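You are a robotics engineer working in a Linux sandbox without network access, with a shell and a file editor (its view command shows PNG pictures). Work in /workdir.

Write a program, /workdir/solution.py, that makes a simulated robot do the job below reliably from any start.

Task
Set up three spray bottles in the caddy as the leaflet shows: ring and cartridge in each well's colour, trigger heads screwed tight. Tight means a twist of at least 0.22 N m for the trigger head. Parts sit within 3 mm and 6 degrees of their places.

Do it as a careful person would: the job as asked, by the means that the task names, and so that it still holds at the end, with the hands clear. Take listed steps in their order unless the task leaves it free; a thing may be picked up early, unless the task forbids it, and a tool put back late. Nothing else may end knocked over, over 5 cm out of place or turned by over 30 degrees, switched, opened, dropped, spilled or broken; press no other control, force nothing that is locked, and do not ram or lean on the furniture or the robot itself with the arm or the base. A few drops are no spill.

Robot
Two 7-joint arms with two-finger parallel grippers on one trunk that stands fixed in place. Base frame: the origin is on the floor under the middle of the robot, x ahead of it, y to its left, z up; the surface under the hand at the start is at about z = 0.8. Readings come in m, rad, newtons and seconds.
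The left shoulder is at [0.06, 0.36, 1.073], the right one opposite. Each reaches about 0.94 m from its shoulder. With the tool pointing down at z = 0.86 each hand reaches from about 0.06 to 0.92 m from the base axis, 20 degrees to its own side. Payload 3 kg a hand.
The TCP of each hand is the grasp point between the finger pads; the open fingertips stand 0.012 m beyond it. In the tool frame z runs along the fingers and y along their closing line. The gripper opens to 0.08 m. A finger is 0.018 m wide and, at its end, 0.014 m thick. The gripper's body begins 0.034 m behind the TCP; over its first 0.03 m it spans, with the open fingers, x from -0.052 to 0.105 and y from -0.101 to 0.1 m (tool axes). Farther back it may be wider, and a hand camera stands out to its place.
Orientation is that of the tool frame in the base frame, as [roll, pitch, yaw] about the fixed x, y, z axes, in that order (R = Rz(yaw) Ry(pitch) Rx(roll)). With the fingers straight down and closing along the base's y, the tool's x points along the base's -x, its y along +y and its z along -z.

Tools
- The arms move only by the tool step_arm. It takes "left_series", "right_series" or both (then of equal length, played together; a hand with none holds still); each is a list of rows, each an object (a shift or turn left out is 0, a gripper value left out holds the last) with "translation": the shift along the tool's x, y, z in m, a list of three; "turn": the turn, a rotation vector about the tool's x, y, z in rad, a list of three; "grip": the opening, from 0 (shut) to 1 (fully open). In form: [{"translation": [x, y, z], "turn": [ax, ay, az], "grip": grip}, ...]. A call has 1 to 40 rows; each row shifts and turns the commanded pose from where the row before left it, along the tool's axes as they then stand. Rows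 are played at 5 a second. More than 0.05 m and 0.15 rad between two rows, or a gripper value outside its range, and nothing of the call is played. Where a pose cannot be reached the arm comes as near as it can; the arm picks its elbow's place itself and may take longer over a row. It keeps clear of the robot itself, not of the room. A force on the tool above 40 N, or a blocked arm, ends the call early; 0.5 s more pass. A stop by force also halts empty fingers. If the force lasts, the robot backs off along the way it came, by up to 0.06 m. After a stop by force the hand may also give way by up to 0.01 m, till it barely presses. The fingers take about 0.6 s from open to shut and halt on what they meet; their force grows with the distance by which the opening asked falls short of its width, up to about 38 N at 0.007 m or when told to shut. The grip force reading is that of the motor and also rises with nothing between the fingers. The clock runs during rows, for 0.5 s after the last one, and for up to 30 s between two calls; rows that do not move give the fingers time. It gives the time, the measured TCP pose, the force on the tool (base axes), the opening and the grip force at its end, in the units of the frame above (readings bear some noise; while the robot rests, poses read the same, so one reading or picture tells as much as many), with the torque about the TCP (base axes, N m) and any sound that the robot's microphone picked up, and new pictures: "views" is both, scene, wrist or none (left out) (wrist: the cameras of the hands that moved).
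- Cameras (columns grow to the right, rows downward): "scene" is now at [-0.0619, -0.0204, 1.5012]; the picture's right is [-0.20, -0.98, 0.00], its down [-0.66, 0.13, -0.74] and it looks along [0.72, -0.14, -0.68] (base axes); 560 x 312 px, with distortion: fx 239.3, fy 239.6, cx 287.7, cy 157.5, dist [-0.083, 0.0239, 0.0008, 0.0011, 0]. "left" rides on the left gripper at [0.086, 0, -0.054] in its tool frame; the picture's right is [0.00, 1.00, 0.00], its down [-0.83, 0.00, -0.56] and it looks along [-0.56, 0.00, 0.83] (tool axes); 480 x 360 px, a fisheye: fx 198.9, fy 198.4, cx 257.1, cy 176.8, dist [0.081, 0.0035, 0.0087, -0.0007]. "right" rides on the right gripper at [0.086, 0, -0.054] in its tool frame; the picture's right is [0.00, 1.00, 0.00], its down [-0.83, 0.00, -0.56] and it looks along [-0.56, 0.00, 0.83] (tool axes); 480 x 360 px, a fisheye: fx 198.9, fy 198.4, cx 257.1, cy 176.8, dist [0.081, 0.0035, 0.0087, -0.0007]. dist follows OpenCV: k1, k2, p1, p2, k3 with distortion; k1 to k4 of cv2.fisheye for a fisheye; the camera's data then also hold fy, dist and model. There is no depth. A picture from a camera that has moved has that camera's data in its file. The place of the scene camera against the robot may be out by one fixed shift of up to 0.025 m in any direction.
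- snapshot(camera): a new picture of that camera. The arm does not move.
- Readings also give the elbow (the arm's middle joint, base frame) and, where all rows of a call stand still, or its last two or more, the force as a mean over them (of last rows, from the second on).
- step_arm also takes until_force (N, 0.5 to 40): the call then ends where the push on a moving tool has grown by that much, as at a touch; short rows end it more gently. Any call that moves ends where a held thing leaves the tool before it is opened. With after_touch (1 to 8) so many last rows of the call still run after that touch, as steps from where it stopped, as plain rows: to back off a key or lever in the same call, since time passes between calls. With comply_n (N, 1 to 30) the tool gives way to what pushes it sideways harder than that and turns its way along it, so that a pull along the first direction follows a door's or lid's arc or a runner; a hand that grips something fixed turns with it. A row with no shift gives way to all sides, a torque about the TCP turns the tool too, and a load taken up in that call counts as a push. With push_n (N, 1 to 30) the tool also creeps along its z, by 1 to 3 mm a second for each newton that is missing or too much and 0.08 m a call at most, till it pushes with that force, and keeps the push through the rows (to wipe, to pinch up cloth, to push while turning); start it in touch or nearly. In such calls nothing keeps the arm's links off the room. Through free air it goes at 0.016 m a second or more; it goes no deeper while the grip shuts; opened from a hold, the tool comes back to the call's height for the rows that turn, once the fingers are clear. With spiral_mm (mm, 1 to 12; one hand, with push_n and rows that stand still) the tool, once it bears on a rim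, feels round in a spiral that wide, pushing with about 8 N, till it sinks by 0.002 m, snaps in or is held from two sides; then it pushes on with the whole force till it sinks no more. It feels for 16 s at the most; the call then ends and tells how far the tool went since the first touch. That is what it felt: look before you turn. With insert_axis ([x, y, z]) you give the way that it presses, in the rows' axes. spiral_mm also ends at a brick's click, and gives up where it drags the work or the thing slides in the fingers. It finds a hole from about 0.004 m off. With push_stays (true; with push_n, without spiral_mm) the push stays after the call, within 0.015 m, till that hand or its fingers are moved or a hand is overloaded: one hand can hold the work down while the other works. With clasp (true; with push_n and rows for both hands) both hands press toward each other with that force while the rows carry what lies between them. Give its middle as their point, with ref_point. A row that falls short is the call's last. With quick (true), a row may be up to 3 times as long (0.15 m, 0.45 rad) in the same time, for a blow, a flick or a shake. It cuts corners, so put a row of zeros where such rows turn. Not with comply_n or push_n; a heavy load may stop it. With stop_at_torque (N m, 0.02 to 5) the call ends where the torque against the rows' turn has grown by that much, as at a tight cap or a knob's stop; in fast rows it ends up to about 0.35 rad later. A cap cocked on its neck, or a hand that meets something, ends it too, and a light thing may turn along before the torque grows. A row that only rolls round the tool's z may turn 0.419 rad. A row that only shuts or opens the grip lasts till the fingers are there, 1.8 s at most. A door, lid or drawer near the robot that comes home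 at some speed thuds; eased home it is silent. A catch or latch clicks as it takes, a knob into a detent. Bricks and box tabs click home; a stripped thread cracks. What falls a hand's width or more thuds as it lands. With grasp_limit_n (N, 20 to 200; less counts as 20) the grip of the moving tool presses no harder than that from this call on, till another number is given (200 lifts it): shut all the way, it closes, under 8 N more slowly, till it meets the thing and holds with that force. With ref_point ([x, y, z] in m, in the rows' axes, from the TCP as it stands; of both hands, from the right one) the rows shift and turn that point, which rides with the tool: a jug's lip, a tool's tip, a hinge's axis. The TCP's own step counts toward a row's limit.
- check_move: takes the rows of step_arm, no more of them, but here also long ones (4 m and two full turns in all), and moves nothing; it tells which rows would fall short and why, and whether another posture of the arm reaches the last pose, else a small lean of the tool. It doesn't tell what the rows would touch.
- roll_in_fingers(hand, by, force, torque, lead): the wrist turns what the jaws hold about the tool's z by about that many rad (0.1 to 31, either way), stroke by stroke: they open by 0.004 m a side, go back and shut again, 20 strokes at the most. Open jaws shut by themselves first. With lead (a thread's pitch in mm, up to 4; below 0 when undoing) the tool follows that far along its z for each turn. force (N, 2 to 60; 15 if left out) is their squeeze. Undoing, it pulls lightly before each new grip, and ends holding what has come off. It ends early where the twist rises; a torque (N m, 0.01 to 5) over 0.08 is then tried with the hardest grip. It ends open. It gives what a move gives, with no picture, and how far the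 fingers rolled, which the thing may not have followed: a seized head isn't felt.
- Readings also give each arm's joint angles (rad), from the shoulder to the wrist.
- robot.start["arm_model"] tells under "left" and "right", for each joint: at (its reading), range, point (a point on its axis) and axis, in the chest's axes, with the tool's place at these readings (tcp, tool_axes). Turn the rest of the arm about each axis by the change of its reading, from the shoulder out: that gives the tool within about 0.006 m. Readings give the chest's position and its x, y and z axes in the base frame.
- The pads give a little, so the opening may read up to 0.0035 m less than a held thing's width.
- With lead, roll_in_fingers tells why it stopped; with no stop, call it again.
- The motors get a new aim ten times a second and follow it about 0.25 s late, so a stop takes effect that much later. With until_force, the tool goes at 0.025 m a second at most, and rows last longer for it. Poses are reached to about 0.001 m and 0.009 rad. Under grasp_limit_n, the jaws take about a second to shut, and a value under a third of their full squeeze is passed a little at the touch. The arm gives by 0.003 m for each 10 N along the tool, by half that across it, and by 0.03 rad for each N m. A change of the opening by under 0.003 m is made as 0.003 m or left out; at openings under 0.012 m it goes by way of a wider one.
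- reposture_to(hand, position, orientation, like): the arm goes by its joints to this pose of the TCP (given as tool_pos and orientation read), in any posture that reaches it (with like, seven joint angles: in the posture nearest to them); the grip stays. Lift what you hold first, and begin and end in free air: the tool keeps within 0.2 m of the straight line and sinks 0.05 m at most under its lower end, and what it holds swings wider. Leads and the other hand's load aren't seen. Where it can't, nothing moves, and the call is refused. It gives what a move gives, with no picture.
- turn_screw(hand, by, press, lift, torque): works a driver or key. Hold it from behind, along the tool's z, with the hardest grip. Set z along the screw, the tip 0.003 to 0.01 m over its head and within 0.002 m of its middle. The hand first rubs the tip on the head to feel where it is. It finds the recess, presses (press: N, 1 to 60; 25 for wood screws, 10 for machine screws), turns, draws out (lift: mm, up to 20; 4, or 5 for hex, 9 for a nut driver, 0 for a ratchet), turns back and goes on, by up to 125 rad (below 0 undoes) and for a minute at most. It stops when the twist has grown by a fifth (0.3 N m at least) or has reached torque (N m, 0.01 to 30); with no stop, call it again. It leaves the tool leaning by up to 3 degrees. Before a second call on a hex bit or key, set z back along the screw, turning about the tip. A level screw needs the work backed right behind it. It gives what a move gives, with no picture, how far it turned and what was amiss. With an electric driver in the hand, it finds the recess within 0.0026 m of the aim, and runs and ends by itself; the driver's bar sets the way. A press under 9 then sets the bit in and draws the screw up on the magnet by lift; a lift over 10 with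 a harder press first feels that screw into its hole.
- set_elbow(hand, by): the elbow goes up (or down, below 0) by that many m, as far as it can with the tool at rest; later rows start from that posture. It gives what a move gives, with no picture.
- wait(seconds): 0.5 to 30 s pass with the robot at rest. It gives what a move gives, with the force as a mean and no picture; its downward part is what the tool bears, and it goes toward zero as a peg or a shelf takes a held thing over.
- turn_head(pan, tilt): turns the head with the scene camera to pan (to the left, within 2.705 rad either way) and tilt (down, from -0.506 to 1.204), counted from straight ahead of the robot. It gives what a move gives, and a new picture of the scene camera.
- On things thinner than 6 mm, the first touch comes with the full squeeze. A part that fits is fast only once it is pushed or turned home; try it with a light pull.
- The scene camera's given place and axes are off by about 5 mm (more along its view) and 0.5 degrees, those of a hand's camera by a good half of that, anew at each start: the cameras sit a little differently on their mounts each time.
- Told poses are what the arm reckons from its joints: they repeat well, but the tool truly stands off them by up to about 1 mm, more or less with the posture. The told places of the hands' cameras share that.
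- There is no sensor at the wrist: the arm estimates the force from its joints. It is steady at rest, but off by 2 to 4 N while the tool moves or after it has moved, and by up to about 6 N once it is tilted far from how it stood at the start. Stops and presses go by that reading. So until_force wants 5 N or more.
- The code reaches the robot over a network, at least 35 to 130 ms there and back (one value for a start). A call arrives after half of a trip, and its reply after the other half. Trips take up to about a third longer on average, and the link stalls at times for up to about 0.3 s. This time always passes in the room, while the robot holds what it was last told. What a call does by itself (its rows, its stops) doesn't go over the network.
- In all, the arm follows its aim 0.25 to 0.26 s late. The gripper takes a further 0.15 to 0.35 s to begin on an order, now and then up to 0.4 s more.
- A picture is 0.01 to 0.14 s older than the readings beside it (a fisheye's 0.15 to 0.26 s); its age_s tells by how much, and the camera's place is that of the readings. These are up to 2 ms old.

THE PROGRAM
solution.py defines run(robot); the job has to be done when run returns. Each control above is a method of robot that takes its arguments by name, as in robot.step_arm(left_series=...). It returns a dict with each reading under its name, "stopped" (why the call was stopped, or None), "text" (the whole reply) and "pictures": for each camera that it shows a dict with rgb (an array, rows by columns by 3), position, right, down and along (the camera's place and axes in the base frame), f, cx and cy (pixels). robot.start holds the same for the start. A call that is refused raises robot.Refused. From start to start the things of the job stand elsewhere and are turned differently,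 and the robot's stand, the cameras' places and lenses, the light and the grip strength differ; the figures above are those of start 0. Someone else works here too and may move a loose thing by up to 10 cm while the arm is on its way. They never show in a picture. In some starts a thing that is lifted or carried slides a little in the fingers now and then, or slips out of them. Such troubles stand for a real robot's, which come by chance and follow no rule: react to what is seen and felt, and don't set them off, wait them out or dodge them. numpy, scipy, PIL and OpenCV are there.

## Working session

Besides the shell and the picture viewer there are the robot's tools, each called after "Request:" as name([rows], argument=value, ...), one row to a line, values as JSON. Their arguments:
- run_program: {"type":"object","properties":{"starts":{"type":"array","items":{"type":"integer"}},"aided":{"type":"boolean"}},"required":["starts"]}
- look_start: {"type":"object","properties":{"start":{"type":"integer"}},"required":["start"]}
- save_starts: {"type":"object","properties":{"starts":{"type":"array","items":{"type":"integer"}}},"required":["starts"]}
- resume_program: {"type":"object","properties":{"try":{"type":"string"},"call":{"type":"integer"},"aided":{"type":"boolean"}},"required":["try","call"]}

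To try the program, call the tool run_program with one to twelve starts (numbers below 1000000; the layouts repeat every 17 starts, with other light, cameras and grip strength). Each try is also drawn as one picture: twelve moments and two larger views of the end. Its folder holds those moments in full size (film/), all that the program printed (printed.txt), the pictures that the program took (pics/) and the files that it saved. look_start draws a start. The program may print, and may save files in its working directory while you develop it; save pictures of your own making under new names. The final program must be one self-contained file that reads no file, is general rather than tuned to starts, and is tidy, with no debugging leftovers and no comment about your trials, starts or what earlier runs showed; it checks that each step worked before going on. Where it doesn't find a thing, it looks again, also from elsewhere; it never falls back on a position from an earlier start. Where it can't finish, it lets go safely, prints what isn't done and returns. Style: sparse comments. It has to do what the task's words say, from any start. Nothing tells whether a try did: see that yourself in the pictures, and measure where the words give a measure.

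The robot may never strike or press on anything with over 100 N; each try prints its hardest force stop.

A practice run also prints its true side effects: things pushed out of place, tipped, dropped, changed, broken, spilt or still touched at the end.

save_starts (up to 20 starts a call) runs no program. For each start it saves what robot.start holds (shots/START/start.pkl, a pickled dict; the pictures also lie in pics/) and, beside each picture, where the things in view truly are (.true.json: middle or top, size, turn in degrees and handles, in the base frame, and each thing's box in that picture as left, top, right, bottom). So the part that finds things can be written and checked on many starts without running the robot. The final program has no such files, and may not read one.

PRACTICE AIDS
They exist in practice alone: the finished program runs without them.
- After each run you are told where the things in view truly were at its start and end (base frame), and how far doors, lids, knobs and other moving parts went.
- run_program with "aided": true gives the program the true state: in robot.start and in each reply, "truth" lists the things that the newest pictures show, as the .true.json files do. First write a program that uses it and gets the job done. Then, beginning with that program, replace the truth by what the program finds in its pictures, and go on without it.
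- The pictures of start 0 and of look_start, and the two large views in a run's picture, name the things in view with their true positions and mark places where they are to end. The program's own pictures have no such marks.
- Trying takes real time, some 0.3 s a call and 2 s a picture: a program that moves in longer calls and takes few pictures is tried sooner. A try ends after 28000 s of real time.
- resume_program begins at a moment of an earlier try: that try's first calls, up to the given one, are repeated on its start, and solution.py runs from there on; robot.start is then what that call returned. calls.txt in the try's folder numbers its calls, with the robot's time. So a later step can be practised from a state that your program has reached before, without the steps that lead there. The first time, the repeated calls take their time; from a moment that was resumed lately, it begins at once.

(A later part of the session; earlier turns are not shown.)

```bash
cd /workdir && cat src/f_rig.py src/h_eyes.py
```

```text
# ---------------------------------------------------------------- the robot

class Trouble(Exception):
    """A step did not go as planned."""


def rows_between(begin, end, step, angle=0.12):
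    way, spin = end[:3, 3] - begin[:3, 3], rotvec(begin[:3, :3].T @ end[:3, :3])
    n = int(max(np.linalg.norm(way) / step, np.linalg.norm(spin) / angle)) + 1
    axes = [begin[:3, :3] @ Rotation.from_rotvec(spin * k / n).as_matrix() for k in range(n)]
    return [{"translation": (way @ R / n).tolist(), "turn": (spin / n).tolist()} for R in axes]


def apart(a, b):
    """Distance and angle between two poses."""
    return np.linalg.norm(a[:3, 3] - b[:3, 3]), np.linalg.norm(rotvec(a[:3, :3].T @ b[:3, :3]))


def within(a, b, distance, angle):
    return bool(np.all(np.array(apart(a, b)) < (distance, angle)))


class Rig:
    """The robot's controls and its latest readings."""
    SPAN = 80 * MM

    def __init__(self, robot):
        self.robot, self.now = robot, robot.start
        self.arms = [Arm(side, robot.start) for side in ("right", "left")]
        self.seats = {arm: inv(self.tool(arm)) @ camera_pose(robot.start["pictures"][arm.side]) for arm in self.arms}

    def read(self, arm, name):
        return np.array(self.now[f"{arm.side}_{name}"])

    def tool(self, arm):
        return pose(self.read(arm, "tool_pos"), Rotation.from_euler("xyz", self.read(arm, "orientation")).as_matrix())

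    def joints(self, arm):
        return self.read(arm, "joint angles")

    def width(self, arm):
        return float(self.read(arm, "gripper_width"))

    def play(self, arm, rows, **options):
        """Plays the rows; tells why they were stopped, if they were."""
        for k in range(0, len(rows), 40):
            self.now = self.robot.step_arm(**{arm.side + "_series": rows[k:k + 40]}, **options)
            if self.now["stopped"]:
                return self.now["stopped"]
        return None

    def slide(self, arm, poses, steps=40 * MM, **options):
        """Moves the tool straight from pose to pose, in rows as long as the steps."""
        legs = zip([self.tool(arm), *poses], poses, np.broadcast_to(steps, len(poses)))
        return self.play(arm, [row for leg in legs for row in rows_between(*leg)], **options)

    def grip(self, arm, opening):
        if abs(self.width(arm) - opening) > 2 * MM:
            self.play(arm, [{"grip": float(opening / self.SPAN)}])

    def shut(self, arm):
        """Shuts the fingers, again if a jolt has halted them."""
        if all(self.play(arm, [{"grip": 0.0}]) for _ in range(3)):
            raise Trouble(f"the {arm.side} fingers cannot shut")

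    def swing(self, arm, q, T=None):
        """Goes straight through joint space to the posture, whose exact pose may be given."""
        begin = self.joints(arm)
        goal, length = arm.forward(q[None])[0][0] if T is None else T, abs(q - begin).max()
        if length < 1.8 and self.reposture(arm, q, goal):
            stopped = self.now["stopped"]
        elif length < 0.4:
            stopped = self.slide(arm, [*arm.forward(np.linspace(begin, q, 5)[1:-1])[0], goal], until_force=15)
            stopped = stopped or not within(self.tool(arm), goal, 8 * MM, 3 * DEG) and "it falls short"
        else:
            self.swing(arm, (begin + q) / 2)
            return self.swing(arm, q, T)
        if stopped:
            raise Trouble(f"the {arm.side} arm did not get there ({stopped})")

    def reposture(self, arm, q, T):
        try:
            self.now = self.robot.reposture_to(hand=arm.side, position=T[:3, 3].tolist(), like=q.tolist(),
                                               orientation=Rotation.from_matrix(T[:3, :3]).as_euler("xyz").tolist())
        except self.robot.Refused:
            return False
        return True

    def look(self, arm):
        self.now = self.robot.wait(seconds=0.5)
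        picture = self.robot.snapshot(camera=arm.side)["pictures"][arm.side]
        return View(picture, self.tool(arm), self.width(arm), self.seats[arm], arm.mount)


# ---------------------------------------------------------------- getting about and looking

# Board frame: where the hands look from (x, y, height over the mat, yaw in degrees).
SURVEY = {"right": ((0.02, 0, 0.25, 180), (0, -0.22, 0.25, 90), (-0.05, 0, 0.25, 0), (-0.03, -0.3, 0.25, 0),
                    (0, -0.27, 0.25, -90)),
          "left": ((-0.07, 0.36, 0.3, 90), (0.02, 0.3, 0.3, 180), (-0.12, 0.42, 0.3, 0), (-0.08, 0.08, 0.25, -20),
                   (-0.02, 0.2, 0.27, -90))}
SEATED = np.array([2 * MM, 2 * MM, 0.1 * MM, 0.05 * DEG, 0.05 * DEG, 0.1 * DEG])


class Scout:
    """Moves the hands clear of what is known, and keeps the scene up to date."""

    def __init__(self, robot):
        self.rig = Rig(robot)
        self.arms = self.rig.arms
        self.scene, self.askew = None, itertools.cycle((0, 0, -35, 35))
        self.plan = self.grip = None  # the plan under way, and the pose of its part in the tool frame

    def held(self):
        return [] if self.grip is None else [self.plan.body]

    def load(self, arm, swings=(0,)):
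        """Points of what the arm carries, in the tool frame, swung about the pads by each of the angles."""
        if self.grip is not None and arm is self.plan.arm:
            grips = turn(Y, DEG * np.array(swings)) @ self.grip
            return carry(grips, self.plan.body.shape.skin[::len(swings)]).reshape(-1, 3)
        return None

    def go(self, arm, T, q):
        begin, stops = self.rig.joints(arm), [q]
        if self.scene:
            load = self.load(arm, (0, -20, 20, -45, 45) if self.rig.width(arm) < 6 * MM else (0, -2, 2))
            stops = route(arm, self.scene.world(), begin, q, self.rig.width(arm), load)
        if not stops:
            raise Trouble(f"there is no clear way for the {arm.side} arm")
        for via in stops[:-1]:
            self.rig.swing(arm, via)
        self.rig.swing(arm, q, T)

    def park(self, arm):
        if not within(self.rig.tool(arm), arm.parked, 20 * MM, 0.2):
            self.go(arm, arm.parked, arm.parked_joints)

    def travel(self, arm, T, near):
        """Takes the tool to the pose, in a posture near the given one, with the other arm out of the way."""
        for other in self.arms:
            if other is not arm:
                self.park(other)
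        q, error = arm.inverse(T[None], near[None], 15, 0)
        if error[0] > 3 * MM:
            raise Trouble(f"the {arm.side} arm does not reach the place")
        self.go(arm, T, q[0])

    def view_from(self, arms, place, yaw):
        """Looks down from the place, higher or leaning where it has to. Gives a list of one view or none."""
        for higher, tilt, arm in itertools.product((0, 0.07), (0, 12, 24, 36), arms):
            sideways = unit(np.cross(place - arm.shoulder, Z))
            T = pose(place + higher * Z) @ turn(sideways, tilt * DEG) @ turn(Z, yaw) @ DOWN
            q, strain = arm.solve(T[None])
            if not np.isfinite(strain[0]) or arm.spare_reach(T[None])[0] < 10 * MM:
                continue
            if self.scene:
                world = self.scene.world()
                if min(world.gaps(T[None], Rig.SPAN)[0], world.arm_gaps(arm, q)[0]) < 15 * MM:
                    continue
            self.travel(arm, T, q[0])
            return [self.rig.look(arm)]
        return []

    def views_around(self, point):
        arms = sorted(self.arms, key=lambda arm: abs(arm.shoulder[1] - point[1]))
        return [view for yaw in np.array((-90, 0, 90, 180)) * DEG for view in self.view_from(
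            arms, np.r_[point[:2] - 0.04 * np.array([np.cos(yaw), np.sin(yaw)]), MAT + 0.21], yaw)]

    def views_all_over(self):
        board, askew = self.scene.board.T, next(self.askew)
        arms = sorted(self.arms, key=lambda arm: self.rig.tool(arm)[0, 3], reverse=True)
        return [view for arm in arms for *place, yaw in SURVEY[arm.side] for view in self.view_from(
            [arm], carry(board, np.array(place)), heading(board[:3, 0]) + (yaw + askew) * DEG)]

    def find_caddy(self):
        for arm in self.arms:
            self.rig.slide(arm, [shift(Z, max(1.18 - self.rig.tool(arm)[2, 3], 0)) @ self.rig.tool(arm)])
        for y in (-0.18, 0.05, -0.35):
            caddy, views = Body("caddy", pose((0.6, y, MAT))), self.view_from(self.arms, np.array([0.58, y, 1.22]), 0)
            if views and locate(caddy, views, yaws=range(-90, 90, 4), anew=True):
                return caddy
        raise Trouble("the caddy is not to be seen")

    def survey(self):
        """Finds the caddy, the board, the leaflet and the parts, and corrects the cameras' mounts."""
        caddy = self.find_caddy()
        board = Body("board", pose(caddy.T[:3, 3] + 35 * MM * X))
        scene = self.scene = Scene(board, caddy)
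        views = self.views_all_over()
        pads = [pad_view(own) for arm in self.arms if (own := [view for view in views if view.mount is arm.mount])]
        fit([caddy, board], views, FLAT, pad_views=pads)
        if not (locate(caddy, views) and locate(board, views, [caddy], range(-8, 9, 2))):
            raise Trouble("the caddy and its board are not seen well enough")
        fit([caddy, board], views, FLAT, FINE, pad_views=pads)
        for view in views:
            view.mask()
        colours = read_labels(caddy, nearest_views(caddy, views))
        if not colours:
            raise Trouble("the labels of the wells cannot be read")
        scene.wells = [Well(caddy, place, colour) for place, colour in zip(WELLS, colours)]
        leaflet = locate_leaflet(board, [view for view in views if view.mount is self.arms[1].mount])
        if leaflet.score > 0.45:
            scene.fixed, scene.zones = [caddy, leaflet], []
        self.find_parts(views)

    def find_parts(self, views, around=None):
        """Searches the views for the missing parts, and takes a closer look at doubtful places."""
        def sift(near):
            found, guesses = search(scene.missing(), views, [scene.board] + scene.bodies(), scene.board, near)
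            scene.loose += found
            return guesses

        scene, visited = self.scene, []
        for place in scene.free_posts():
            scene.loose += self.upright_head(place, views) if scene.stage() == "head" else []
        if scene.missing():
            for guess in sift(around):
                if (len(visited) < (4 if around is None else 0) and guess.name in scene.missing()
                        and all(np.linalg.norm(guess.centre - point) > 0.1 for point in visited)):
                    visited.append(guess.centre)
                    views = views + self.views_around(guess.centre)
                    sift(guess.centre)

    def review(self, around=None):
        """Looks again around a point, or all over, and brings the scene up to date."""
        scene = self.scene
        views = self.views_all_over() if around is None else self.views_around(around)

        def in_sight(body, reach):
            return nearest_views(body, views) and (around is None or np.linalg.norm((body.centre - around)[:2]) < reach)

        caddy, board = scene.caddy.at(scene.caddy.T), scene.board.at(scene.board.T)
        if in_sight(caddy, 0.25):
            if not locate(caddy, views, scene.bodies(scene.caddy)):
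                raise Trouble("the caddy is not to be seen")
            scene.move_caddy(caddy.T)
        if locate(board, views, scene.bodies(), ()):
            scene.board.T = board.T
        for body in [body for body in scene.loose if in_sight(body, 0.17)]:
            settle(body, views, [scene.board] + scene.bodies(body))
            polish(body, views, [scene.board] + scene.bodies(body))
            if body.score < body.shape.enough:
                scene.loose.remove(body)
        for well in scene.wells:
            if in_sight(Body("bottle", well.seat("bottle")), 0.17):
                self.check_well(well, views)
        self.find_parts(views, around)

    def follow_caddy(self, arm):
        """Finds the caddy again with the hand that holds a part, from straight above where it is."""
        caddy, views = self.scene.caddy.at(self.scene.caddy.T), []
        for _ in range(3):
            views.append(self.rig.look(arm))
            if locate(caddy, views, self.scene.bodies(self.scene.caddy)):
                self.scene.move_caddy(caddy.T)
                return
            self.rig.slide(arm, [shift(Z, 45 * MM) @ self.rig.tool(arm)])

    def upright_head(self, place, views):
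        """A missing head that the views show upright at the place, in a list of one or none."""
        if "head" not in self.scene.missing():
            return []
        others = [self.scene.board] + self.scene.bodies()
        guesses = [Body("head", T) for T in spun([place], 36)]
        near = nearest_views(guesses[0], views)
        guesses.sort(key=lambda guess: -support(guess, near, others, 2))
        for guess in guesses[:3]:
            settle(guess, views, others)
        head = max(guesses, key=lambda guess: guess.score)
        return [head] if head.score > 0.4 and standing(head) and apart(head.T, place)[0] < 25 * MM else []

    def sighted(self, body, views, slack, whole=None):
        """A copy of the body, which may be part of a whole, fitted to the views from where it was."""
        others = [other for other in [self.scene.board] + self.scene.bodies() if other not in (body, whole)]
        others += [held.at(views[0].tool @ self.grip) for held in self.held()]
        seen = body.at(body.T)
        fit([seen], views, slack, COARSE, others)
        seen.score = support(seen, views, others)
        return seen

    def track(self, body, views, slack=FLAT, share=1.0):
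        """The body's corrected pose, or None if the views do not show it."""
        seen = self.sighted(body, views, slack)
        return seen.T if seen.score > share * body.shape.enough else None

    def sits(self, body, views):
        """Whether the views show the part on its seat."""
        def tones(view, tone, *profile):
            uv = view.project(carry(body.T, MM * lathe(*profile)))[:, None]
            return sample(view.tones[..., :4], uv)[:, 0, CHANNEL[tone]] * sample(view.valid, uv)[:, 0]

        if body.kind == "ring":
            return any(np.percentile(tones(view, body.name.split()[0], (19.5, 10)), 70) > 0.25 for view in views)
        if body.kind == "cartridge":  # a dark hole in a light flange
            return any(tones(view, "white", (0, 47), (1.5, 47), (3, 47)).min()
                       < 0.55 * np.percentile(tones(view, "white", (9.5, 48.8)), 20) for view in views)
        T = self.track(body, views, SEATED if body.kind == "bottle" else FLAT, 0.8) if views else None
        return T is not None and apart(T, body.T)[0] < 4 * MM

    def check_well(self, well, views):
        """Takes the well's top part off the record if it is not there, and puts a missing one on it that is."""
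        if "head" in well.parts and well.unsure:
            del well.parts["head"]
            well.unsure = False
        if self.scene.stage() == "head" and "head" not in well.parts:
            for head in self.upright_head(shift(Z, THREAD_TRAVEL) @ well.seat("head"), views):
                well.put(head, True)
        if "head" in well.parts:
            return
        if well.top and not self.sits(well.top, nearest_views(well.top, views)):
            del well.parts[well.top.kind]
            well.unsure = False
        kind = PARTS[len(well.parts)]
        body = Body(well.name(kind), well.seat(kind))
        if kind != "head" and body.name in self.scene.missing() and self.sits(body, nearest_views(body, views)):
            well.put(body, True)
```

```bash
cd /workdir && cat src/c_search.py | sed -n 60,228p; cat > solution.py <<'E'
def run(robot):
    s=robot.start
    print(s['text'][:600])
    r=robot.snapshot(camera='right')
    for t in r.get('truth',[]):
        if 'red refill' in str(t): print(t)
E
```

```text
        flat /= flat.sum()
        score = self.gather(points, 5, flat * np.cos(angle)) + self.gather(points, 6, flat * np.sin(angle))
        inside = carry(body.T, shape.point - 2 * MM * shape.out)
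        for channel in sorted(set(shape.channel) - {-1}, reverse=True) if shape.opaque else ():
            own = self.mean(inside[bulk & (shape.channel == channel)], channel)
            score += own - self.mean((points + 5 * MM * across)[rim & (shape.channel[seen] == channel)], channel)
            if channel < len(COLOURS):
                score *= np.minimum(4 * own, 1)
        return score

    def peaks(self, name, poses, count, allowed=None):
        """The best matches of the named thing, lying in one of the poses."""
        scores = np.array([self.match(Body(name, T)) for T in poses])
        attitudes = np.array([np.r_[T[:3, 2], T[2, :3]] for T in poses])
        places = self.low + CELL * np.dstack(np.indices(self.size))
        if allowed is not None:
            scores[:, ~allowed(places)] = -np.inf
        found = []
        for _ in range(count):
            k, i, j = np.unravel_index(scores.argmax(), scores.shape)
            found.append(Body(name, pose(np.r_[places[i, j], 0]) @ poses[k]))
            alike = np.linalg.norm(attitudes - attitudes[k], axis=1) < 0.6
            scores[alike, max(i - 8, 0):i + 9, max(j - 8, 0):j + 9] = -np.inf
        return found


def resting(name, tipped, floor, yaws):
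    """Poses of a thing with its middle over the origin and its lowest point on the floor (degrees)."""
    shape, poses = SHAPES[name], []
    for side in (-90, 90) if name == "head" else (0,):
        attitude = turn(Y, tipped * DEG) @ turn(Z, side * DEG)
        x, y, _ = carry(attitude, shape.middle)
        T = pose((-x, -y, floor - carry(attitude, shape.corners)[:, 2].min())) @ attitude
        poses += [turn(Z, yaw * DEG) @ T for yaw in yaws]
    return poses


def rests(name, usual):
    """Groups of poses in which a part usually lies, or else may lie."""
    def tipped(angle, floor, step):
        return resting(name, angle, floor, range(0, 360, step))

    kind = name.split()[-1]
    if usual:
        return [tipped(LYING["head"], MAT, 12) if kind == "head" else
                resting(name, 0, MAT, range(0, 90, 15) if kind == "bottle" else [0])]
    if kind == "ring":
        return [tipped(0, COUNTER, 360) + tipped(28, COUNTER, 45)]
    if kind == "cartridge":
        return [tipped(86, COUNTER, 20) + tipped(86, MAT, 20), tipped(180, MAT, 360) + tipped(0, COUNTER, 360)]
    if kind == "bottle":
        return [tipped(20, COUNTER, 30), tipped(90, COUNTER, 12), tipped(90, MAT, 12)]
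    return [tipped(101, MAT, 12), tipped(89, COUNTER, 12) + tipped(101, COUNTER, 12), tipped(114, COUNTER, 12)]


def nearest_views(body, views, count=5):
    def worth(view):
        uv = view.project(carry(body.T, body.shape.point[::7]))
        return sample(view.valid, uv[:, None]).mean() / np.linalg.norm(body.centre - view.T[:3, 3]) ** 2

    return sorted((view for view in views if worth(view) > 1), key=worth, reverse=True)[:count]


def overlap(a, b):
    if np.linalg.norm(a.centre - b.centre) > a.shape.radius + b.shape.radius:
        return False
    points = carry(inv(b.T) @ a.T, np.array([piece.centre for piece in a.shape.pieces] + [a.shape.middle]))
    return any((piece.depth(points) > 0).any() for piece in b.shape.pieces)


def settle(body, views, others, reaches=COARSE):
    """Fits a loose part freely, and then flat on the mat if the pictures allow that."""
    body.views = nearest_views(body, views)
    fit([body], body.views, FREE, reaches, others)
    body.score = support(body, body.views, others)
    if body.kind != "head" and lean(body.T) < 14 * DEG and abs(body.T[2, 3] - MAT) < 6 * MM:
        flat = body.at(pose(np.r_[body.centre[:2], MAT]) @ turn(Z, heading(body.T[:3, 0])))
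        fit([flat], body.views, FLAT, FINE, others)
        score = support(flat, body.views, others)
        if score > body.score - 0.05:
            body.T, body.score = flat.T, score


def polish(body, views, others):
    """Fits a part that does not stand flat again from turned poses, and keeps the best."""
    def attempt(poses):
        for other in map(body.at, poses):
            settle(other, views, others)
            if other.score > body.score + 0.01:
                body.T, body.score, body.views = other.T, other.score, other.views

    if body.kind == "head":
        attempt(body.T @ turn(Z, DEG * np.array([180, 150, 210])))
    if lean(body.T) > 1 * DEG:
        about, angle = pose(carry(body.T, body.shape.middle)), (10 if body.kind == "head" else 22) * DEG
        attempt([about @ turn(axis, angle) @ inv(about) @ body.T for axis in np.vstack([np.eye(3), -np.eye(3)])])


def search(names, views, known, board, around=None):
    """Finds as many of the named parts as it can; also gives the best of the rejected guesses."""
    def allowed(places):
        local = (places - board.T[:2, 3]) @ board.T[:2, :2]
        free = (abs(local[..., 0]) < 0.215) & (abs(local[..., 1]) < 0.56)
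        for body in known + found:
            if body.kind in PARTS:
                free &= np.linalg.norm(places - carry(body.T, body.shape.middle)[:2], axis=2) > 22 * MM
        return free

    def fits_in(body):
        return body.name in missing and not any(
            overlap(body, other) or other.kind in PARTS and overlap(other, body) for other in known + found)

    middle, span = (board.T[:3, 3], (0.27, 0.6, 0)) if around is None else (around, (0.2, 0.2, 0))
    mosaic = Mosaic(views, middle - span, middle + span)
    missing, found, candidates = list(names), [], []
    for usual in (True, False):
        for name in sorted(set(missing)):
            for poses in rests(name, usual):
                for body in mosaic.peaks(name, poses, missing.count(name) + (2 if usual else 4), allowed):
                    if fits_in(body):
                        settle(body, views, known + found)
                        candidates.append(body)
        candidates.sort(key=lambda body: -body.score)
        for body in candidates:
            if body.score > body.shape.enough + 0.12 * usual and fits_in(body):
                polish(body, views, known + found)
                found.append(body)
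                missing.remove(body.name)
    return found, [body for body in candidates if fits_in(body)]


def locate(body, views, others=(), yaws=range(-40, 41, 4), anew=False):
    """Fits the caddy or the board, searching around its pose if it is not there. Tells if it was found."""
    def guesses():
        if not anew:
            yield body.at(body.T)
        if yaws:
            poses = [pose(MAT * Z, body.T[:3, :3]) @ turn(Z, yaw * DEG) for yaw in yaws]
            span = 0.22 + body.shape.radius
            yield from Mosaic(views, body.T[:3, 3] - span, body.T[:3, 3] + span).peaks(body.name, poses, 4)

    for guess in guesses():
        fit([guess], views, FLAT, COARSE, others)
        if support(guess, views, others) > body.shape.enough:
            body.T = guess.T
            return True
    return False


def locate_leaflet(board, views):
    guesses = [Body("leaflet", board.T @ pose((x, y, COUNTER - MAT)) @ turn(Z, yaw * DEG))
               for x in (-0.04, 0, 0.04) for y in (0.62, 0.65, 0.68) for yaw in (-12, -4, 4, 12)]
    for guess in guesses:
        fit([guess], views, 3 * FLAT, (20, 14, 9, 6, 4))
        guess.score = support(guess, views)
    return max(guesses, key=lambda guess: guess.score)


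def read_labels(caddy, views):
    """Turns the caddy's frame so that the labels lie at its -x, and gives the colour of each well."""
    patch, readings = block((-33, -31, -29), range(-14, 15, 2), [0]), []
    for T in (caddy.T, caddy.T @ turn(Z, np.pi)):
        tints = np.zeros((len(WELLS), len(COLOURS)))
        for view, (k, well) in itertools.product(views, enumerate(WELLS)):
            uv = view.project(carry(T, (patch + well) * MM))[:, None]
            tints[k] += (sample(view.tones[..., :3], uv)[:, 0] * sample(view.valid, uv)).mean(0) / len(views)
        readings += [(tints[range(3), order].min(), T, order) for order in itertools.permutations(range(3))]
    tint, caddy.T, order = max(readings, key=lambda reading: reading[0])
    return [COLOURS[k] for k in order] if tint > 0.02 else None
```

Request:
resume_program(try="033_start103", call=220, aided=true)

```text
start 103: the program ran to its end; ended at 448 s after 1 calls; force stops 0; side effects: none; picture: runs/034_start103/film.png
truly, at the start (base frame, m): square bottle middle [0.661, 0.183, 0.865], turned 97.0 degrees; red code ring middle [0.778, -0.568, 0.818], turned -105.0 degrees; red refill cartridge middle [0.814, -0.384, 0.836], turned -102.0 degrees; square bottle middle [0.561, 0.135, 0.87], turned -84.0 degrees; blue code ring middle [0.505, -0.597, 0.817], turned 84.0 degrees; blue refill cartridge middle [0.565, -0.595, 0.836], turned 144.0 degrees; square bottle middle [0.535, -0.111, 0.87], turned 155.0 degrees; green code ring middle [0.751, -0.437, 0.818], turned -136.0 degrees; green refill cartridge middle [0.539, -0.44, 0.836], turned 57.0 degrees; trigger head middle [0.708, 0.032, 0.836], turned 84.0 degrees; trigger head middle [0.762, -0.263, 0.836],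 turned -127.0 degrees; trigger head middle [0.518, -0.339, 0.836], turned 39.0 degrees; bottle caddy middle [0.635, -0.23, 0.833], turned -90.0 degrees; bottle caddy board middle [0.67, -0.23, 0.863], turned -90.0 degrees; bottle caddy leaflet middle [0.698, 0.424, 0.933], turned -90.0 degrees
truly, at the end (base frame, m): square bottle middle [0.636, -0.131, 0.874], turned -90.0 degrees; red code ring middle [0.636, -0.131, 0.908], turned -32.0 degrees; red refill cartridge middle [0.794, -0.462, 0.824], turned -65.0 degrees; square bottle middle [0.635, -0.231, 0.874], turned -90.0 degrees; blue code ring middle [0.635, -0.231, 0.908], turned 99.0 degrees; blue refill cartridge middle [0.635, -0.23, 0.911], turned 123.0 degrees; square bottle middle [0.635, -0.33, 0.874], turned 179.0 degrees; green code ring middle [0.635, -0.331, 0.908], turned -77.0 degrees; green refill cartridge middle [0.635, -0.33, 0.911], turned 22.0 degrees; trigger head middle [0.708, 0.032, 0.836], turned 84.0 degrees; trigger head middle [0.662, -0.494, 0.836], turned -25.0 degrees; trigger head middle [0.518, -0.339, 0.836], turned 39.0 degrees; nail brush middle [0.95, -0.44, 0.817], turned -20.0 degrees; sponge middle [0.94, -0.31, 0.816]; bottle caddy board middle [0.67, -0.23, 0.863], turned -90.0 degrees; bottle caddy middle [0.635, -0.23, 0.833], turned -90.0 degrees
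truly, parts that move: blue nozzle turns from 0 (shut) to 90 (open) degrees: 0 at the start, 0 to 0 on the way, 0 at the end; blue trigger turns from 0 (shut) to 30 (open) degrees: -0 at the start, -0 to -0 on the way, -0 at the end; left double base unit door turns from 0 (shut) to 108 (open) degrees: 0 at the start, 0 to 0 on the way, 0 at the end; top drawer slides from 0 (shut) to 475 (open) mm: 0 at the start, 0 to 0 on the way, 0 at the end; second drawer slides from 0 (shut) to 475 (open) mm: 0 at the start, 0 to 0 on the way, 0 at the end; right double base unit door turns from 0 (shut) to 108 (open) degrees: 0 at the start, 0 to 0 on the way, 0 at the end
clock: 447.8
left_tool_pos: [0.3001, 0.4499, 1.2499]
left_orientation: [-3.14, 0.002, -3.141]
left_wrist_force: [1.0, -0.6, -0.6]
left_mean force: [1.04, -0.61, -0.58]
left_torque: [0.3, -0.05, 0.08]
left_gripper_width: 0.066
left_grip_force: 0.0
left_joint angles: [-0.169, -0.934, -0.103, 2.375, -0.082, 1.696, -0.241]
left_elbow: [-0.1439, 0.334, 1.327]
right_tool_pos: [0.8141, -0.3849, 0.8596]
right_orientation: [-3.142, -0.262, 1.55]
right_wrist_force: [-0.4, -0.4, 0.6]
right_mean force: [-0.21, -0.51, 0.63]
right_torque: [0.06, -0.06, 0.12]
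right_gripper_width: 0.0
right_grip_force: 18.3
r
{'name': 'red refill cartridge', 'centre': [0.794, -0.462, 0.824], 'size': [0.027, 0.027, 0.049], 'yaw': -65.0, 'tilt': 86, 'foot_top_z': [0.809, 0.84]}
```

```bash
cd /workdir && cat src/b_vision.py; cat dev.py; cat hook.py
```

```text
# ---------------------------------------------------------------- pictures

def hand_pieces(opening):
    pieces = [Piece(block((-20.5, 20.5), (-104, 104), (-110, -35)), "grey")]
    gap = opening / MM / 2
    for side in (-1, 1):
        tip = block((-10.5, 10.5), (gap - 0.5, gap + 15), (-6, 14))
        root = block((-14, 14), (gap + 6, gap + 30), (-36, -20))
        pieces.append(Piece(np.vstack([tip, root]) * (1, side, 1), "grey"))
    return pieces


def camera_pose(picture):
    axes = np.c_[picture["right"], picture["down"], picture["along"]]
    return pose(picture["position"], Rotation.from_matrix(axes).as_matrix())


class View:
    """A picture of a hand's fisheye, which sits at `seat` on the tool; its views share the correction `mount`."""

    def __init__(self, picture, tool, opening, seat, mount):
        self.told, self.tool, self.mount = tool @ seat, tool, mount
        self.focus = np.array([picture["f"], picture["fy"]])
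        self.middle = np.array([picture["cx"], picture["cy"]])
        self.dist = np.r_[np.asarray(picture["dist"])[::-1], 1]
        self.raw = np.asarray(picture["rgb"])
        self.opening = opening
        self.mask()
        self.develop(self.raw.astype(np.float32))

    def mask(self):
        """Marks the pixels that the hand leaves free."""
        size = self.raw.shape
        v, u = np.mgrid[1.5:size[0]:4, 1.5:size[1]:4]
        flat = (np.c_[u.ravel(), v.ravel()] - self.middle) / self.focus
        table = np.linspace(0, 1.4, 100)
        angle = np.interp(np.linalg.norm(flat, axis=1), table * np.polyval(self.dist, table ** 2), table)
        in_tool = inv(self.tool) @ self.T
        far = carry(in_tool, np.c_[unit(flat) * np.sin(angle)[:, None], np.cos(angle)])
        free = angle < 62 * DEG
        for piece in hand_pieces(self.opening):
            free &= ~piece.hides(in_tool[:3, 3], far)
        free = cv2.resize(free.reshape(u.shape).astype(np.float32), size[1::-1])
        free[:3], free[-3:], free[:, :3], free[:, -3:] = 0, 0, 0, 0
        self.valid = (free > 0.9).astype(np.float32)

    def develop(self, rgb):
        pixels = rgb[self.valid > 0]
        grey = pixels[np.ptp(pixels, axis=1) < 0.25 * pixels.max(1)]
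        rgb = rgb / grey.mean(0)
        rgb /= np.percentile(rgb.mean(2)[self.valid > 0], 92)
        self.rgb = cv2.GaussianBlur(rgb, (0, 0), 0.6).astype(np.float32)
        low, middle, high = np.moveaxis(np.sort(self.rgb, 2), 2, 0)
        hues = np.clip(2.5 * (self.rgb - middle[..., None]) / (high[..., None] + 0.15) - 0.15, 0, 1)
        self.tones = np.dstack([hues, np.minimum(low, 1.3), 1 - np.minimum(high, 1.0)])
        steps = np.linalg.norm(self.rgb[:, 1:] - self.rgb[:, :-1], axis=2)
        self.grain = np.percentile(steps[self.valid[:, 1:] > 0], 35)

    @property
    def T(self):
        return self.told @ twist(self.mount)

    def project(self, points):
        T = self.T
        q = (points - T[:3, 3]) @ T[:3, :3]
        r = np.hypot(q[..., 0], q[..., 1]) + 1e-9
        angle = np.minimum(np.arctan2(r, q[..., 2]), 1.5)
        return q[..., :2] * (angle * np.polyval(self.dist, angle ** 2) / r)[..., None] * self.focus + self.middle


def pad_view(views):
    """The mean of one camera's views with open fingers: it shows the pads against an even ground."""
    mean = copy.copy(views[0])
    mean.develop(np.mean([view.raw for view in views], 0, np.float32))
    mean.valid = np.ones_like(mean.valid)
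    return mean


def sample(image, uv, how=cv2.INTER_LINEAR):
    return cv2.remap(image, uv.astype(np.float32), None, how)


class Edges:
    """Where a body's edges should lie in a view, and where the picture has them."""

    def __init__(self, body, view, reach, others=()):
        shape, eye = body.shape, view.T[:3, 3]
        seen, rim = shape.outline(carry(inv(body.T), eye))
        self.total = len(seen)
        points = carry(body.T, shape.point[seen])
        uv = view.project(points)
        keep = sample(view.valid, uv[:, None])[:, 0] > 0.99 if len(seen) else np.zeros(0, bool)
        for other in others:
            if keep.any() and np.linalg.norm(np.cross(other.centre - eye, unit(body.centre - eye))) < (
                    other.shape.radius + shape.radius):
                keep[keep] = ~other.hides(eye, points[keep])
        self.count = keep.sum()
        if self.count < 6:
            self.count = 0
            return
        seen, rim, uv, self.points = seen[keep], rim[keep], uv[keep], points[keep]
        slope = (view.project(self.points[:, None] + 1e-5 * np.eye(3)) - uv[:, None]) / 1e-5
        run, out = (np.einsum("ni,nij->nj", v[seen] @ body.T[:3, :3].T, slope) for v in (shape.tangent, shape.out))
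        self.length = np.linalg.norm(run, axis=1) / np.linalg.norm(slope, axis=(1, 2)) * np.sqrt(2)
        run = unit(run)
        normal = run[:, ::-1] * (1, -1)
        normal *= np.where(np.sum(normal * out, 1) < 0, -1, 1)[:, None]
        self.slope = np.einsum("nij,nj->ni", slope, normal)
        self.uv, self.normal = uv, normal
        self.trace(view, run, np.where(rim, shape.channel[seen], -1), reach)

    def trace(self, view, run, channel, reach):
        steps = np.arange(-np.ceil(reach) - 1.5, np.ceil(reach) + 1.6, 0.5)
        line = self.uv[:, None] + steps[:, None] * self.normal[:, None]
        rgb = sum(sample(view.rgb, line + s * run[:, None], cv2.INTER_CUBIC) for s in (-1, 0, 1)) / 3
        strength = np.linalg.norm(rgb[:, 2:] - rgb[:, :-2], axis=2)
        tones = np.dstack([sample(view.tones[..., :4], line), sample(view.tones[..., 4], line)])
        tone = tones[np.arange(self.count), :, channel]
        falls = (tone[:, :-2] > tone[:, 2:]) | (channel < 0)[:, None]
        rows, steps = np.arange(self.count), steps[2:-2]
        inner = strength[:, 1:-1]
        peak = (inner >= strength[:, :-2]) & (inner > strength[:, 2:])
        merit = peak * np.where(falls[:, 1:-1], 1, np.where(channel < 3, 0.05, 0.2)[:, None])
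        merit = merit * np.sqrt(inner) * np.exp(-0.7 * (steps / reach) ** 2)
        best = merit.argmax(1)
        a, b, c = (strength[rows, best + k] for k in range(3))
        self.miss = steps[best] + 0.25 * (a - c) / np.minimum(a - 2 * b + c, -1e-6)
        self.trust = (merit[rows, best] > 0) * b ** 2 / (b ** 2 + (2.5 * view.grain) ** 2) * np.minimum(self.length, 1)
        self.trust *= np.where(falls[rows, best + 1], 1, np.where(channel < 3, 0.05, 0.5))


def support(body, views, others=(), within=0.9):
    """The share of the body's visible edges that the pictures bear out, within so many pixels."""
    found = expected = 0.0
    for view in views:
        edges = Edges(body, view, 3, others)
        if edges.count:
            weight = 1 / np.linalg.norm(body.centre - view.T[:3, 3]) ** 2
            found += weight * np.sum(edges.trust * np.exp(-(edges.miss / within) ** 2))
            expected += weight * np.minimum(edges.length, 1).sum()
    return found / expected if expected else 0.0


FLAT = np.array([20 * MM, 20 * MM, 0.1 * MM, 0.05 * DEG, 0.05 * DEG, 20 * DEG])
FREE = np.array([20 * MM, 20 * MM, 10 * MM, 15 * DEG, 15 * DEG, 20 * DEG])
MOUNT = np.array([2 * MM, 2 * MM, 3.5 * MM, 0.25 * DEG, 0.25 * DEG, 0.25 * DEG])
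PAD_WEIGHT = 30  # the pads ride with the camera, so their edges are free of the arm's errors
COARSE, FINE = (6, 5, 4, 3, 2, 2, 1.5), (3, 2, 2, 1.5)


def fit(bodies, views, slack, reaches=COARSE, others=(), frame=None, pad_views=()):
    """Moves the bodies, and the mounts of the pad views' cameras, till the edges match the pictures.

    The slack tells how far a body may shift and turn, about the frame's origin and axes.
    """
    mounts = [view.mount for view in pad_views]
    size = 6 * (len(bodies) + len(mounts))
    spread = np.r_[np.broadcast_to(slack, (len(bodies), 6)).ravel(), np.tile(MOUNT, len(mounts))]
    frames = [pose(body.centre) if frame is None else frame for body in bodies]
    begin = [body.T for body in bodies]
    state = np.r_[np.zeros(6 * len(bodies)), np.ravel(mounts)]
    for reach in reaches:
        sights = [(Edges(body, view, reach, [b for b in (*bodies, *others) if b is not body]), view,
                   [(i, frames[i] @ pose(state[6 * i:6 * i + 3]), 1)])
                  for (i, body), view in itertools.product(enumerate(bodies), views)]
        sights += [(Edges(Body("pads", view.tool), view, 1.5 * reach), view, []) for view in pad_views]
        blocks = []
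        for edges, view, pivots in sights:
            if not edges.count:
                continue
            J = np.zeros((edges.count, size))
            pivots += [(len(bodies) + k, view.T, -1) for k, mount in enumerate(mounts) if mount is view.mount]
            for k, F, sign in pivots:
                lever = np.cross(edges.points - F[:3, 3], edges.slope)
                J[:, 6 * k:6 * k + 6] = sign * np.c_[edges.slope @ F[:3, :3], lever @ F[:3, :3]]
            blocks.append((J, edges.miss, edges.trust * (PAD_WEIGHT if view in pad_views else 1)))
        if not blocks:
            return
        J, miss, trust = (np.concatenate(part) for part in zip(*blocks))
        step = np.zeros(size)
        for scale in (reach, reach / 2, reach / 3):
            weight = trust / (1 + ((miss - J @ step) / scale) ** 2) ** 2 / (0.25 * reach + 0.4) ** 2
            step = np.linalg.solve((J.T * weight) @ J + np.diag(spread ** -2),
                                   J.T @ (weight * miss) - state / spread ** 2)
        state += step
        for i, body in enumerate(bodies):
            body.T = frames[i] @ twist(state[6 * i:6 * i + 6]) @ inv(frames[i]) @ begin[i]
        for mount, value in zip(mounts, state[6 * len(bodies):].reshape(-1, 6)):
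            mount[:] = value
import pickle,glob,os,time,sys
import numpy as np, cv2
np.set_printoptions(suppress=True,linewidth=200,precision=4)
for f in sorted(glob.glob('/workdir/src/*.py')): exec(compile(open(f).read(),f,'exec'))
from vw import sheet
SEAT0=pose((.0862,0,-.0542),Rotation.from_matrix(np.c_[[0,1,0],[-.829,0,-.559],[-.559,0,.829]]).as_matrix())@turn(X,-.2*DEG)
def load(run,widths=None,mounts=None):
    if isinstance(run,int): run=os.path.basename((glob.glob(f'/workdir/runs/018_start{run}')+glob.glob(f'/workdir/runs/019_start{run}'))[0])
    S=pickle.load(open(f'/workdir/runs/{run}/shots.pkl','rb'))
    M=mounts or {'left':np.zeros(6),'right':np.zeros(6)}
    V=[]
    for i,s in enumerate(S):
        v=View(s,pose(*s['tool']),0.08 if widths is None else widths[i],SEAT0,M[s['hand']]); v.raw=s['rgb']; v.tag=s['tag']; v.truth=s['truth']; v.hand=s['hand']; V.append(v)
    th={(t['name'],tuple(t['centre'])):t for s in S for t in (s['truth'] or [])}
    return V,M,list(th.values())
def draw(v,bodies,k=3,crop=None,others=(),found=False,gamma=0.75):
    im=cv2.resize((255*np.clip(v.rgb/1.3,0,1)**gamma).astype(np.uint8),None,fx=k,fy=k,interpolation=cv2.INTER_CUBIC)
    for b in bodies:
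        e=Edges(b,v,2,[o for o in list(bodies)+list(others) if o is not b])
        if not e.count: continue
        for p,n,m,t in zip(e.uv,e.normal,e.miss,e.trust):
            cv2.circle(im,tuple(np.round(((p+.5)*k-.5)*4).astype(int)),3,(255,255,0) if t*np.exp(-(m/.9)**2)>.4 else (255,0,255),-1,shift=2)
    if crop is not None:
        c,r=crop; c=v.project(np.array(c)); im=cv2.getRectSubPix(im,(int(2*r*k),int(2*r*k)),tuple(map(float,c*k)))
    return im
def undump(d):
    def B(x):
        b = Body(x[0], x[1]); b.moves = x[2]; return b
    fixed = [B(x) for x in d["fixed"]]; sc = Scene(B(d["board"]), fixed[0]); sc.fixed, sc.zones = fixed, d["zones"]
    sc.loose = [B(x) for x in d["loose"]]
    for place, colour, parts in d["wells"]:
        w = Well(sc.caddy, place, colour); w.parts = {b.kind: b for b in map(B, parts)}; sc.wells.append(w)
    return sc
_RUN={}
def rundata(run):
    if run not in _RUN: _RUN[run]=pickle.load(open(f'/workdir/runs/{run}/dev.pkl','rb'))
    return _RUN[run]
def shot(run,i):
    s=rundata(run)[1][i]; p=dict(s['picture']); p['rgb']=cv2.imdecode(p['rgb'],1)
    m=np.zeros(6) if not s['scene'] else s['scene']['mounts'][s['hand']=='left'].copy()
    v=View(p,s['tool'],s['width'],s.get('seat',SEAT0),m); v.raw=p['rgb']; v.truth=s['truth']; v.hand=s['hand']; v.call=s['call']
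    v.scene=undump(s['scene']) if s['scene'] else None
    v.held=Body(s['held'][0],s['tool']@s['held'][1]) if s['held'] else None
    return v
_CAL={}
def recal(run):
    if run not in _CAL:
        M={'left':np.zeros(6),'right':np.zeros(6)}; sc=undump(rundata(run)[0][0]); V=[shot(run,i) for i in range(1,11)]
        for v in V: v.mount=M[v.hand]
        pv=[pad_view([v for v in V if v.hand==h]) for h in M]
        for r in (COARSE,FINE): fit([sc.caddy,sc.board],V,FLAT,r,pad_views=pv)
        _CAL[run]=M
    return _CAL[run]
def cshot(run,i):
    v=shot(run,i); v.mount=recal(run)[v.hand]; return v
KEY={"caddy": "bottle caddy", "board": "bottle caddy board", "bottle": "square bottle", "head": "trigger head"}
def true_of(b,truth):
    key=KEY.get(b.name); L=[t for t in truth or [] if (t["name"] == key if key else t["name"].startswith(b.name.split()[0]) and t["name"].endswith(b.kind))]
    return min(L,key=lambda t:np.linalg.norm(b.centre-t['centre'])) if L else None


# ======== dev hooks
import os, pickle, time, traceback
np.set_printoptions(suppress=True, linewidth=200, precision=1)
LOG = open("log.txt", "w"); SHOTS = []; STATES = []; CALLS = [0]; JOB = [None]; T0 = time.process_time()
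def log(*a): print(f"[{CALLS[0]} {JOB[0].rig.now['clock']:.0f}s c{time.process_time()-T0:.0f}]", *a, file=LOG, flush=True)
class Spy:
    def __init__(s, r): s.r, s.start, s.Refused, s.last = r, r.start, r.Refused, None
    def __getattr__(s, k):
        def f(**a):
            CALLS[0] += 1
            try: s.last = getattr(s.r, k)(**a)
            except s.Refused as e: log("  refused", k, str(e)[:100]); raise
            extra = [l[:110] for l in s.last["text"].split("\n") if "sound" in l or "heard" in l]
            if "spiral_mm" in a: log("  spiral", s.last["text"][:300].replace("\n", " "))
            if s.last["stopped"] or extra: log("  stop:", k, (s.last["stopped"] or "")[:90].replace("the force on the tool changed by as much as was asked", "F"), *extra)
            return s.last
        return f
def rel(p): return np.round((p[:3] - JOB[0].scene.board.T[:3, 3]) * 1000).astype(int)
def truth_err(b):
    tr = JOB[0].rig.robot.last.get("truth") or []
    key = {"caddy": "bottle caddy", "board": "bottle caddy board", "bottle": "square bottle", "head": "trigger head"}.get(b.name)
    if b.name == "post": return ""
    tr = [t for t in tr if (t["name"] == key if key else t["name"].startswith(b.name.split()[0]) and t["name"].endswith(b.kind))]
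    if not tr: return ""
    t = min(tr, key=lambda t: np.linalg.norm(b.centre - t["centre"]))
    d = (b.centre - t["centre"]) * 1000
    return f"err{d[:2] if b.name == 'board' else d} tilt {lean(b.T)/DEG:.0f}/{t['tilt']} yaw {t['yaw']}"
def diff(a, b):
    return f"{(a[:3, 3] - b[:3, 3]) * 1000} {rotvec(a[:3, :3] @ b[:3, :3].T) / DEG}"
def hook(cls, name):
    def deco(f):
        old = getattr(cls, name); setattr(cls, name, lambda self, *a, **k: f(old, self, *a, **k))
    return deco
def dump(job):
    sc = job.scene; B = lambda b: (b.name, b.T.copy(), b.moves)
    return dict(call=CALLS[0], board=B(sc.board), fixed=[B(b) for b in sc.fixed], loose=[B(b) for b in sc.loose], zones=sc.zones,
                wells=[(w.place, w.colour, [B(b) for b in w.parts.values()]) for w in sc.wells], mounts=[a.mount.copy() for a in job.arms], seats=[job.rig.seats[a] for a in job.arms])
def undump(d):
    def B(x):
        b = Body(x[0], x[1]); b.moves = x[2]; return b
    fixed = [B(x) for x in d["fixed"]]; sc = Scene(B(d["board"]), fixed[0]); sc.fixed, sc.zones = fixed, d["zones"]
    sc.loose = [B(x) for x in d["loose"]]
    for place, colour, parts in d["wells"]:
        w = Well(sc.caddy, place, colour); w.parts = {b.kind: b for b in map(B, parts)}; sc.wells.append(w)
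    return sc
@hook(Rig, "look")
def _(old, self, arm):
    v = old(self, arm); r = self.robot.last; p = dict(r["pictures"][arm.side]); job = JOB[0]
    p["rgb"] = cv2.imencode(".png", np.asarray(p["rgb"]))[1]
    SHOTS.append(dict(picture=p, tool=v.tool, width=self.width(arm), hand=arm.side, seat=self.seats[arm], call=CALLS[0], truth=r.get("truth"), scene=job.scene and dump(job),
                      held=job.held() and (job.plan.body.name, job.grip.copy())))
    return v
@hook(Job, "choose")
def _(old, self):
    STATES.append(dump(self)); pickle.dump((STATES, SHOTS), open("dev.pkl", "wb"))
    p = old(self); T, P = p.pick @ p.hold, p.place @ p.shut
    log(f"PLAN {p.body.name} {rel(p.body.centre)} -> {p.goal.kind} {rel(p.place[:, 3])} {p.arm.side} cost {p.cost:.0f} rough {p.rough} w{p.width*1000:.0f} o{p.opening*1000:.0f} z{p.hold[2,3]*1000:.0f} tilt {180-lean(T)/DEG:.0f}/{180-lean(P)/DEG:.0f}")
    return p
@hook(Scout, "find_parts")
def _(old, self, *a):
    old(self, *a); sc = self.scene
    log("FOUND", *[f"{b.name[0]}{b.kind[0].upper()}{rel(b.centre)[:2]}t{lean(b.T)/DEG:.0f}:{b.score:.2f}" for b in sc.loose], "missing", sc.missing(), "fixed", len(sc.fixed))
@hook(Scout, "sighted")
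def _(old, self, body, views, *a):
    s = old(self, body, views, *a)
    log(f"  track {body.name} #{len(SHOTS)-1} s{s.score:.2f}", f"d{(s.centre - body.centre)[:2]*1000} {rotvec(s.T[:3,:3]@body.T[:3,:3].T)[2]/DEG:.1f}", truth_err(s))
    return s
PATIENCE = 5
@hook(Job, "seen_grip")
def _(old, self, view, *a):
    g = old(self, view, *a); b = self.plan.body.at(view.tool @ g); head = b.kind == "head"
    log(f"  grip #{len(SHOTS)-1} w{self.rig.width(self.plan.arm)*1000:.1f} s{support(Body('held head', b.T) if head else b,[view],within=1.5):.2f}", f"tube {support(Body('tube', b.T),[view]):.2f}" * (head and a == (True,)), diff(g, self.grip), truth_err(b))
    return g
@hook(Job, "screw")
def _(old, self, well):
    arm = self.plan.arm; h = lambda: wrap(heading((inv(well.seat("head")) @ self.rig.tool(arm) @ self.grip)[:3, 0])) / DEG
    log(f"  SCREW from {h():.1f} z{self.rig.tool(arm)[2,3]:.4f} j7 {self.rig.joints(arm)[6]:.2f}"); r = old(self, well); log(f"  SCREWED to {h():.1f}"); return r
@hook(Job, "enter")
def _(old, self, plan, T, off):
    b = plan.body.at(self.rig.tool(plan.arm) @ self.grip); e = truth_err(b); old(self, plan, T, off)
    log(f"  enter left {(self.rig.tool(plan.arm) - T)[2, 3] * 1000:.1f} w{self.rig.width(plan.arm)*1000:.1f}", e)
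@hook(Job, "make_fast")
def _(old, self, well): log("FAST", well.top.name); old(self, well)
@hook(Job, "step")
def _(old, self, doubt):
    try: old(self, doubt)
    except Trouble: raise
    except Exception: log("BUG", traceback.format_exc()); print("BUG"); raise
@hook(Rig, "slide")
def _(old, self, arm, poses, *a, **k):
    r = old(self, arm, poses, *a, **k)
    if r or apart(self.tool(arm), poses[-1])[0] > 1.5 * MM: log("  slide off", diff(self.tool(arm), poses[-1]), self.read(arm, "wrist_force"))
    return r
@hook(Job, "twist")
def _(old, self, arm, *a, **k):
    r = old(self, arm, *a, **k); log(f"  twist {r[0]/DEG:.0f} z{self.rig.tool(arm)[2,3]:.4f} tq {self.rig.read(arm,'torque')[2]:.2f} w{self.rig.width(arm)*1000:.1f}"); return r
@hook(Job, "tighten")
def _(old, self, arm):
    c = CALLS[0]; r = old(self, arm); log(f"  tighten {r} steps {CALLS[0]-c} tq {self.rig.read(arm,'torque')[2]:.2f}"); return r
_init = Trouble.__init__
def _t(self, *a): _init(self, *a); log("TROUBLE", *a)
Trouble.__init__ = _t
def run(robot):
    spy = Spy(robot)
    if "arm_model" not in robot.start:
        import glob
        name, call = open("/workdir/resume.txt").read().split(); start = pickle.load(open(f"/workdir/runs/{name}/start.pkl", "rb"))
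        spy.start = start; job = JOB[0] = Job(spy); job.rig.now = robot.start; CALLS[0] = int(call)
        d = [d for d in pickle.load(open(f"/workdir/runs/{name}/dev.pkl", "rb"))[0] if d["call"] == int(call)][0]
        job.scene = undump(d)
        for arm, m, k in zip(job.arms, d["mounts"], d["seats"]): arm.mount[:] = m; job.rig.seats[arm] = k
    else:
        start = {k: v for k, v in robot.start.items() if k != "pictures"}; start["pictures"] = {h: {k: v for k, v in p.items() if k != "rgb"} for h, p in robot.start["pictures"].items()}; job = JOB[0] = Job(spy)
    pickle.dump(start, open("start.pkl", "wb"))
    try: job.run(); log("END")
    except Exception: log(traceback.format_exc()); print(traceback.format_exc()[-600:])
    finally: pickle.dump((STATES, SHOTS), open("dev.pkl", "wb"))
```

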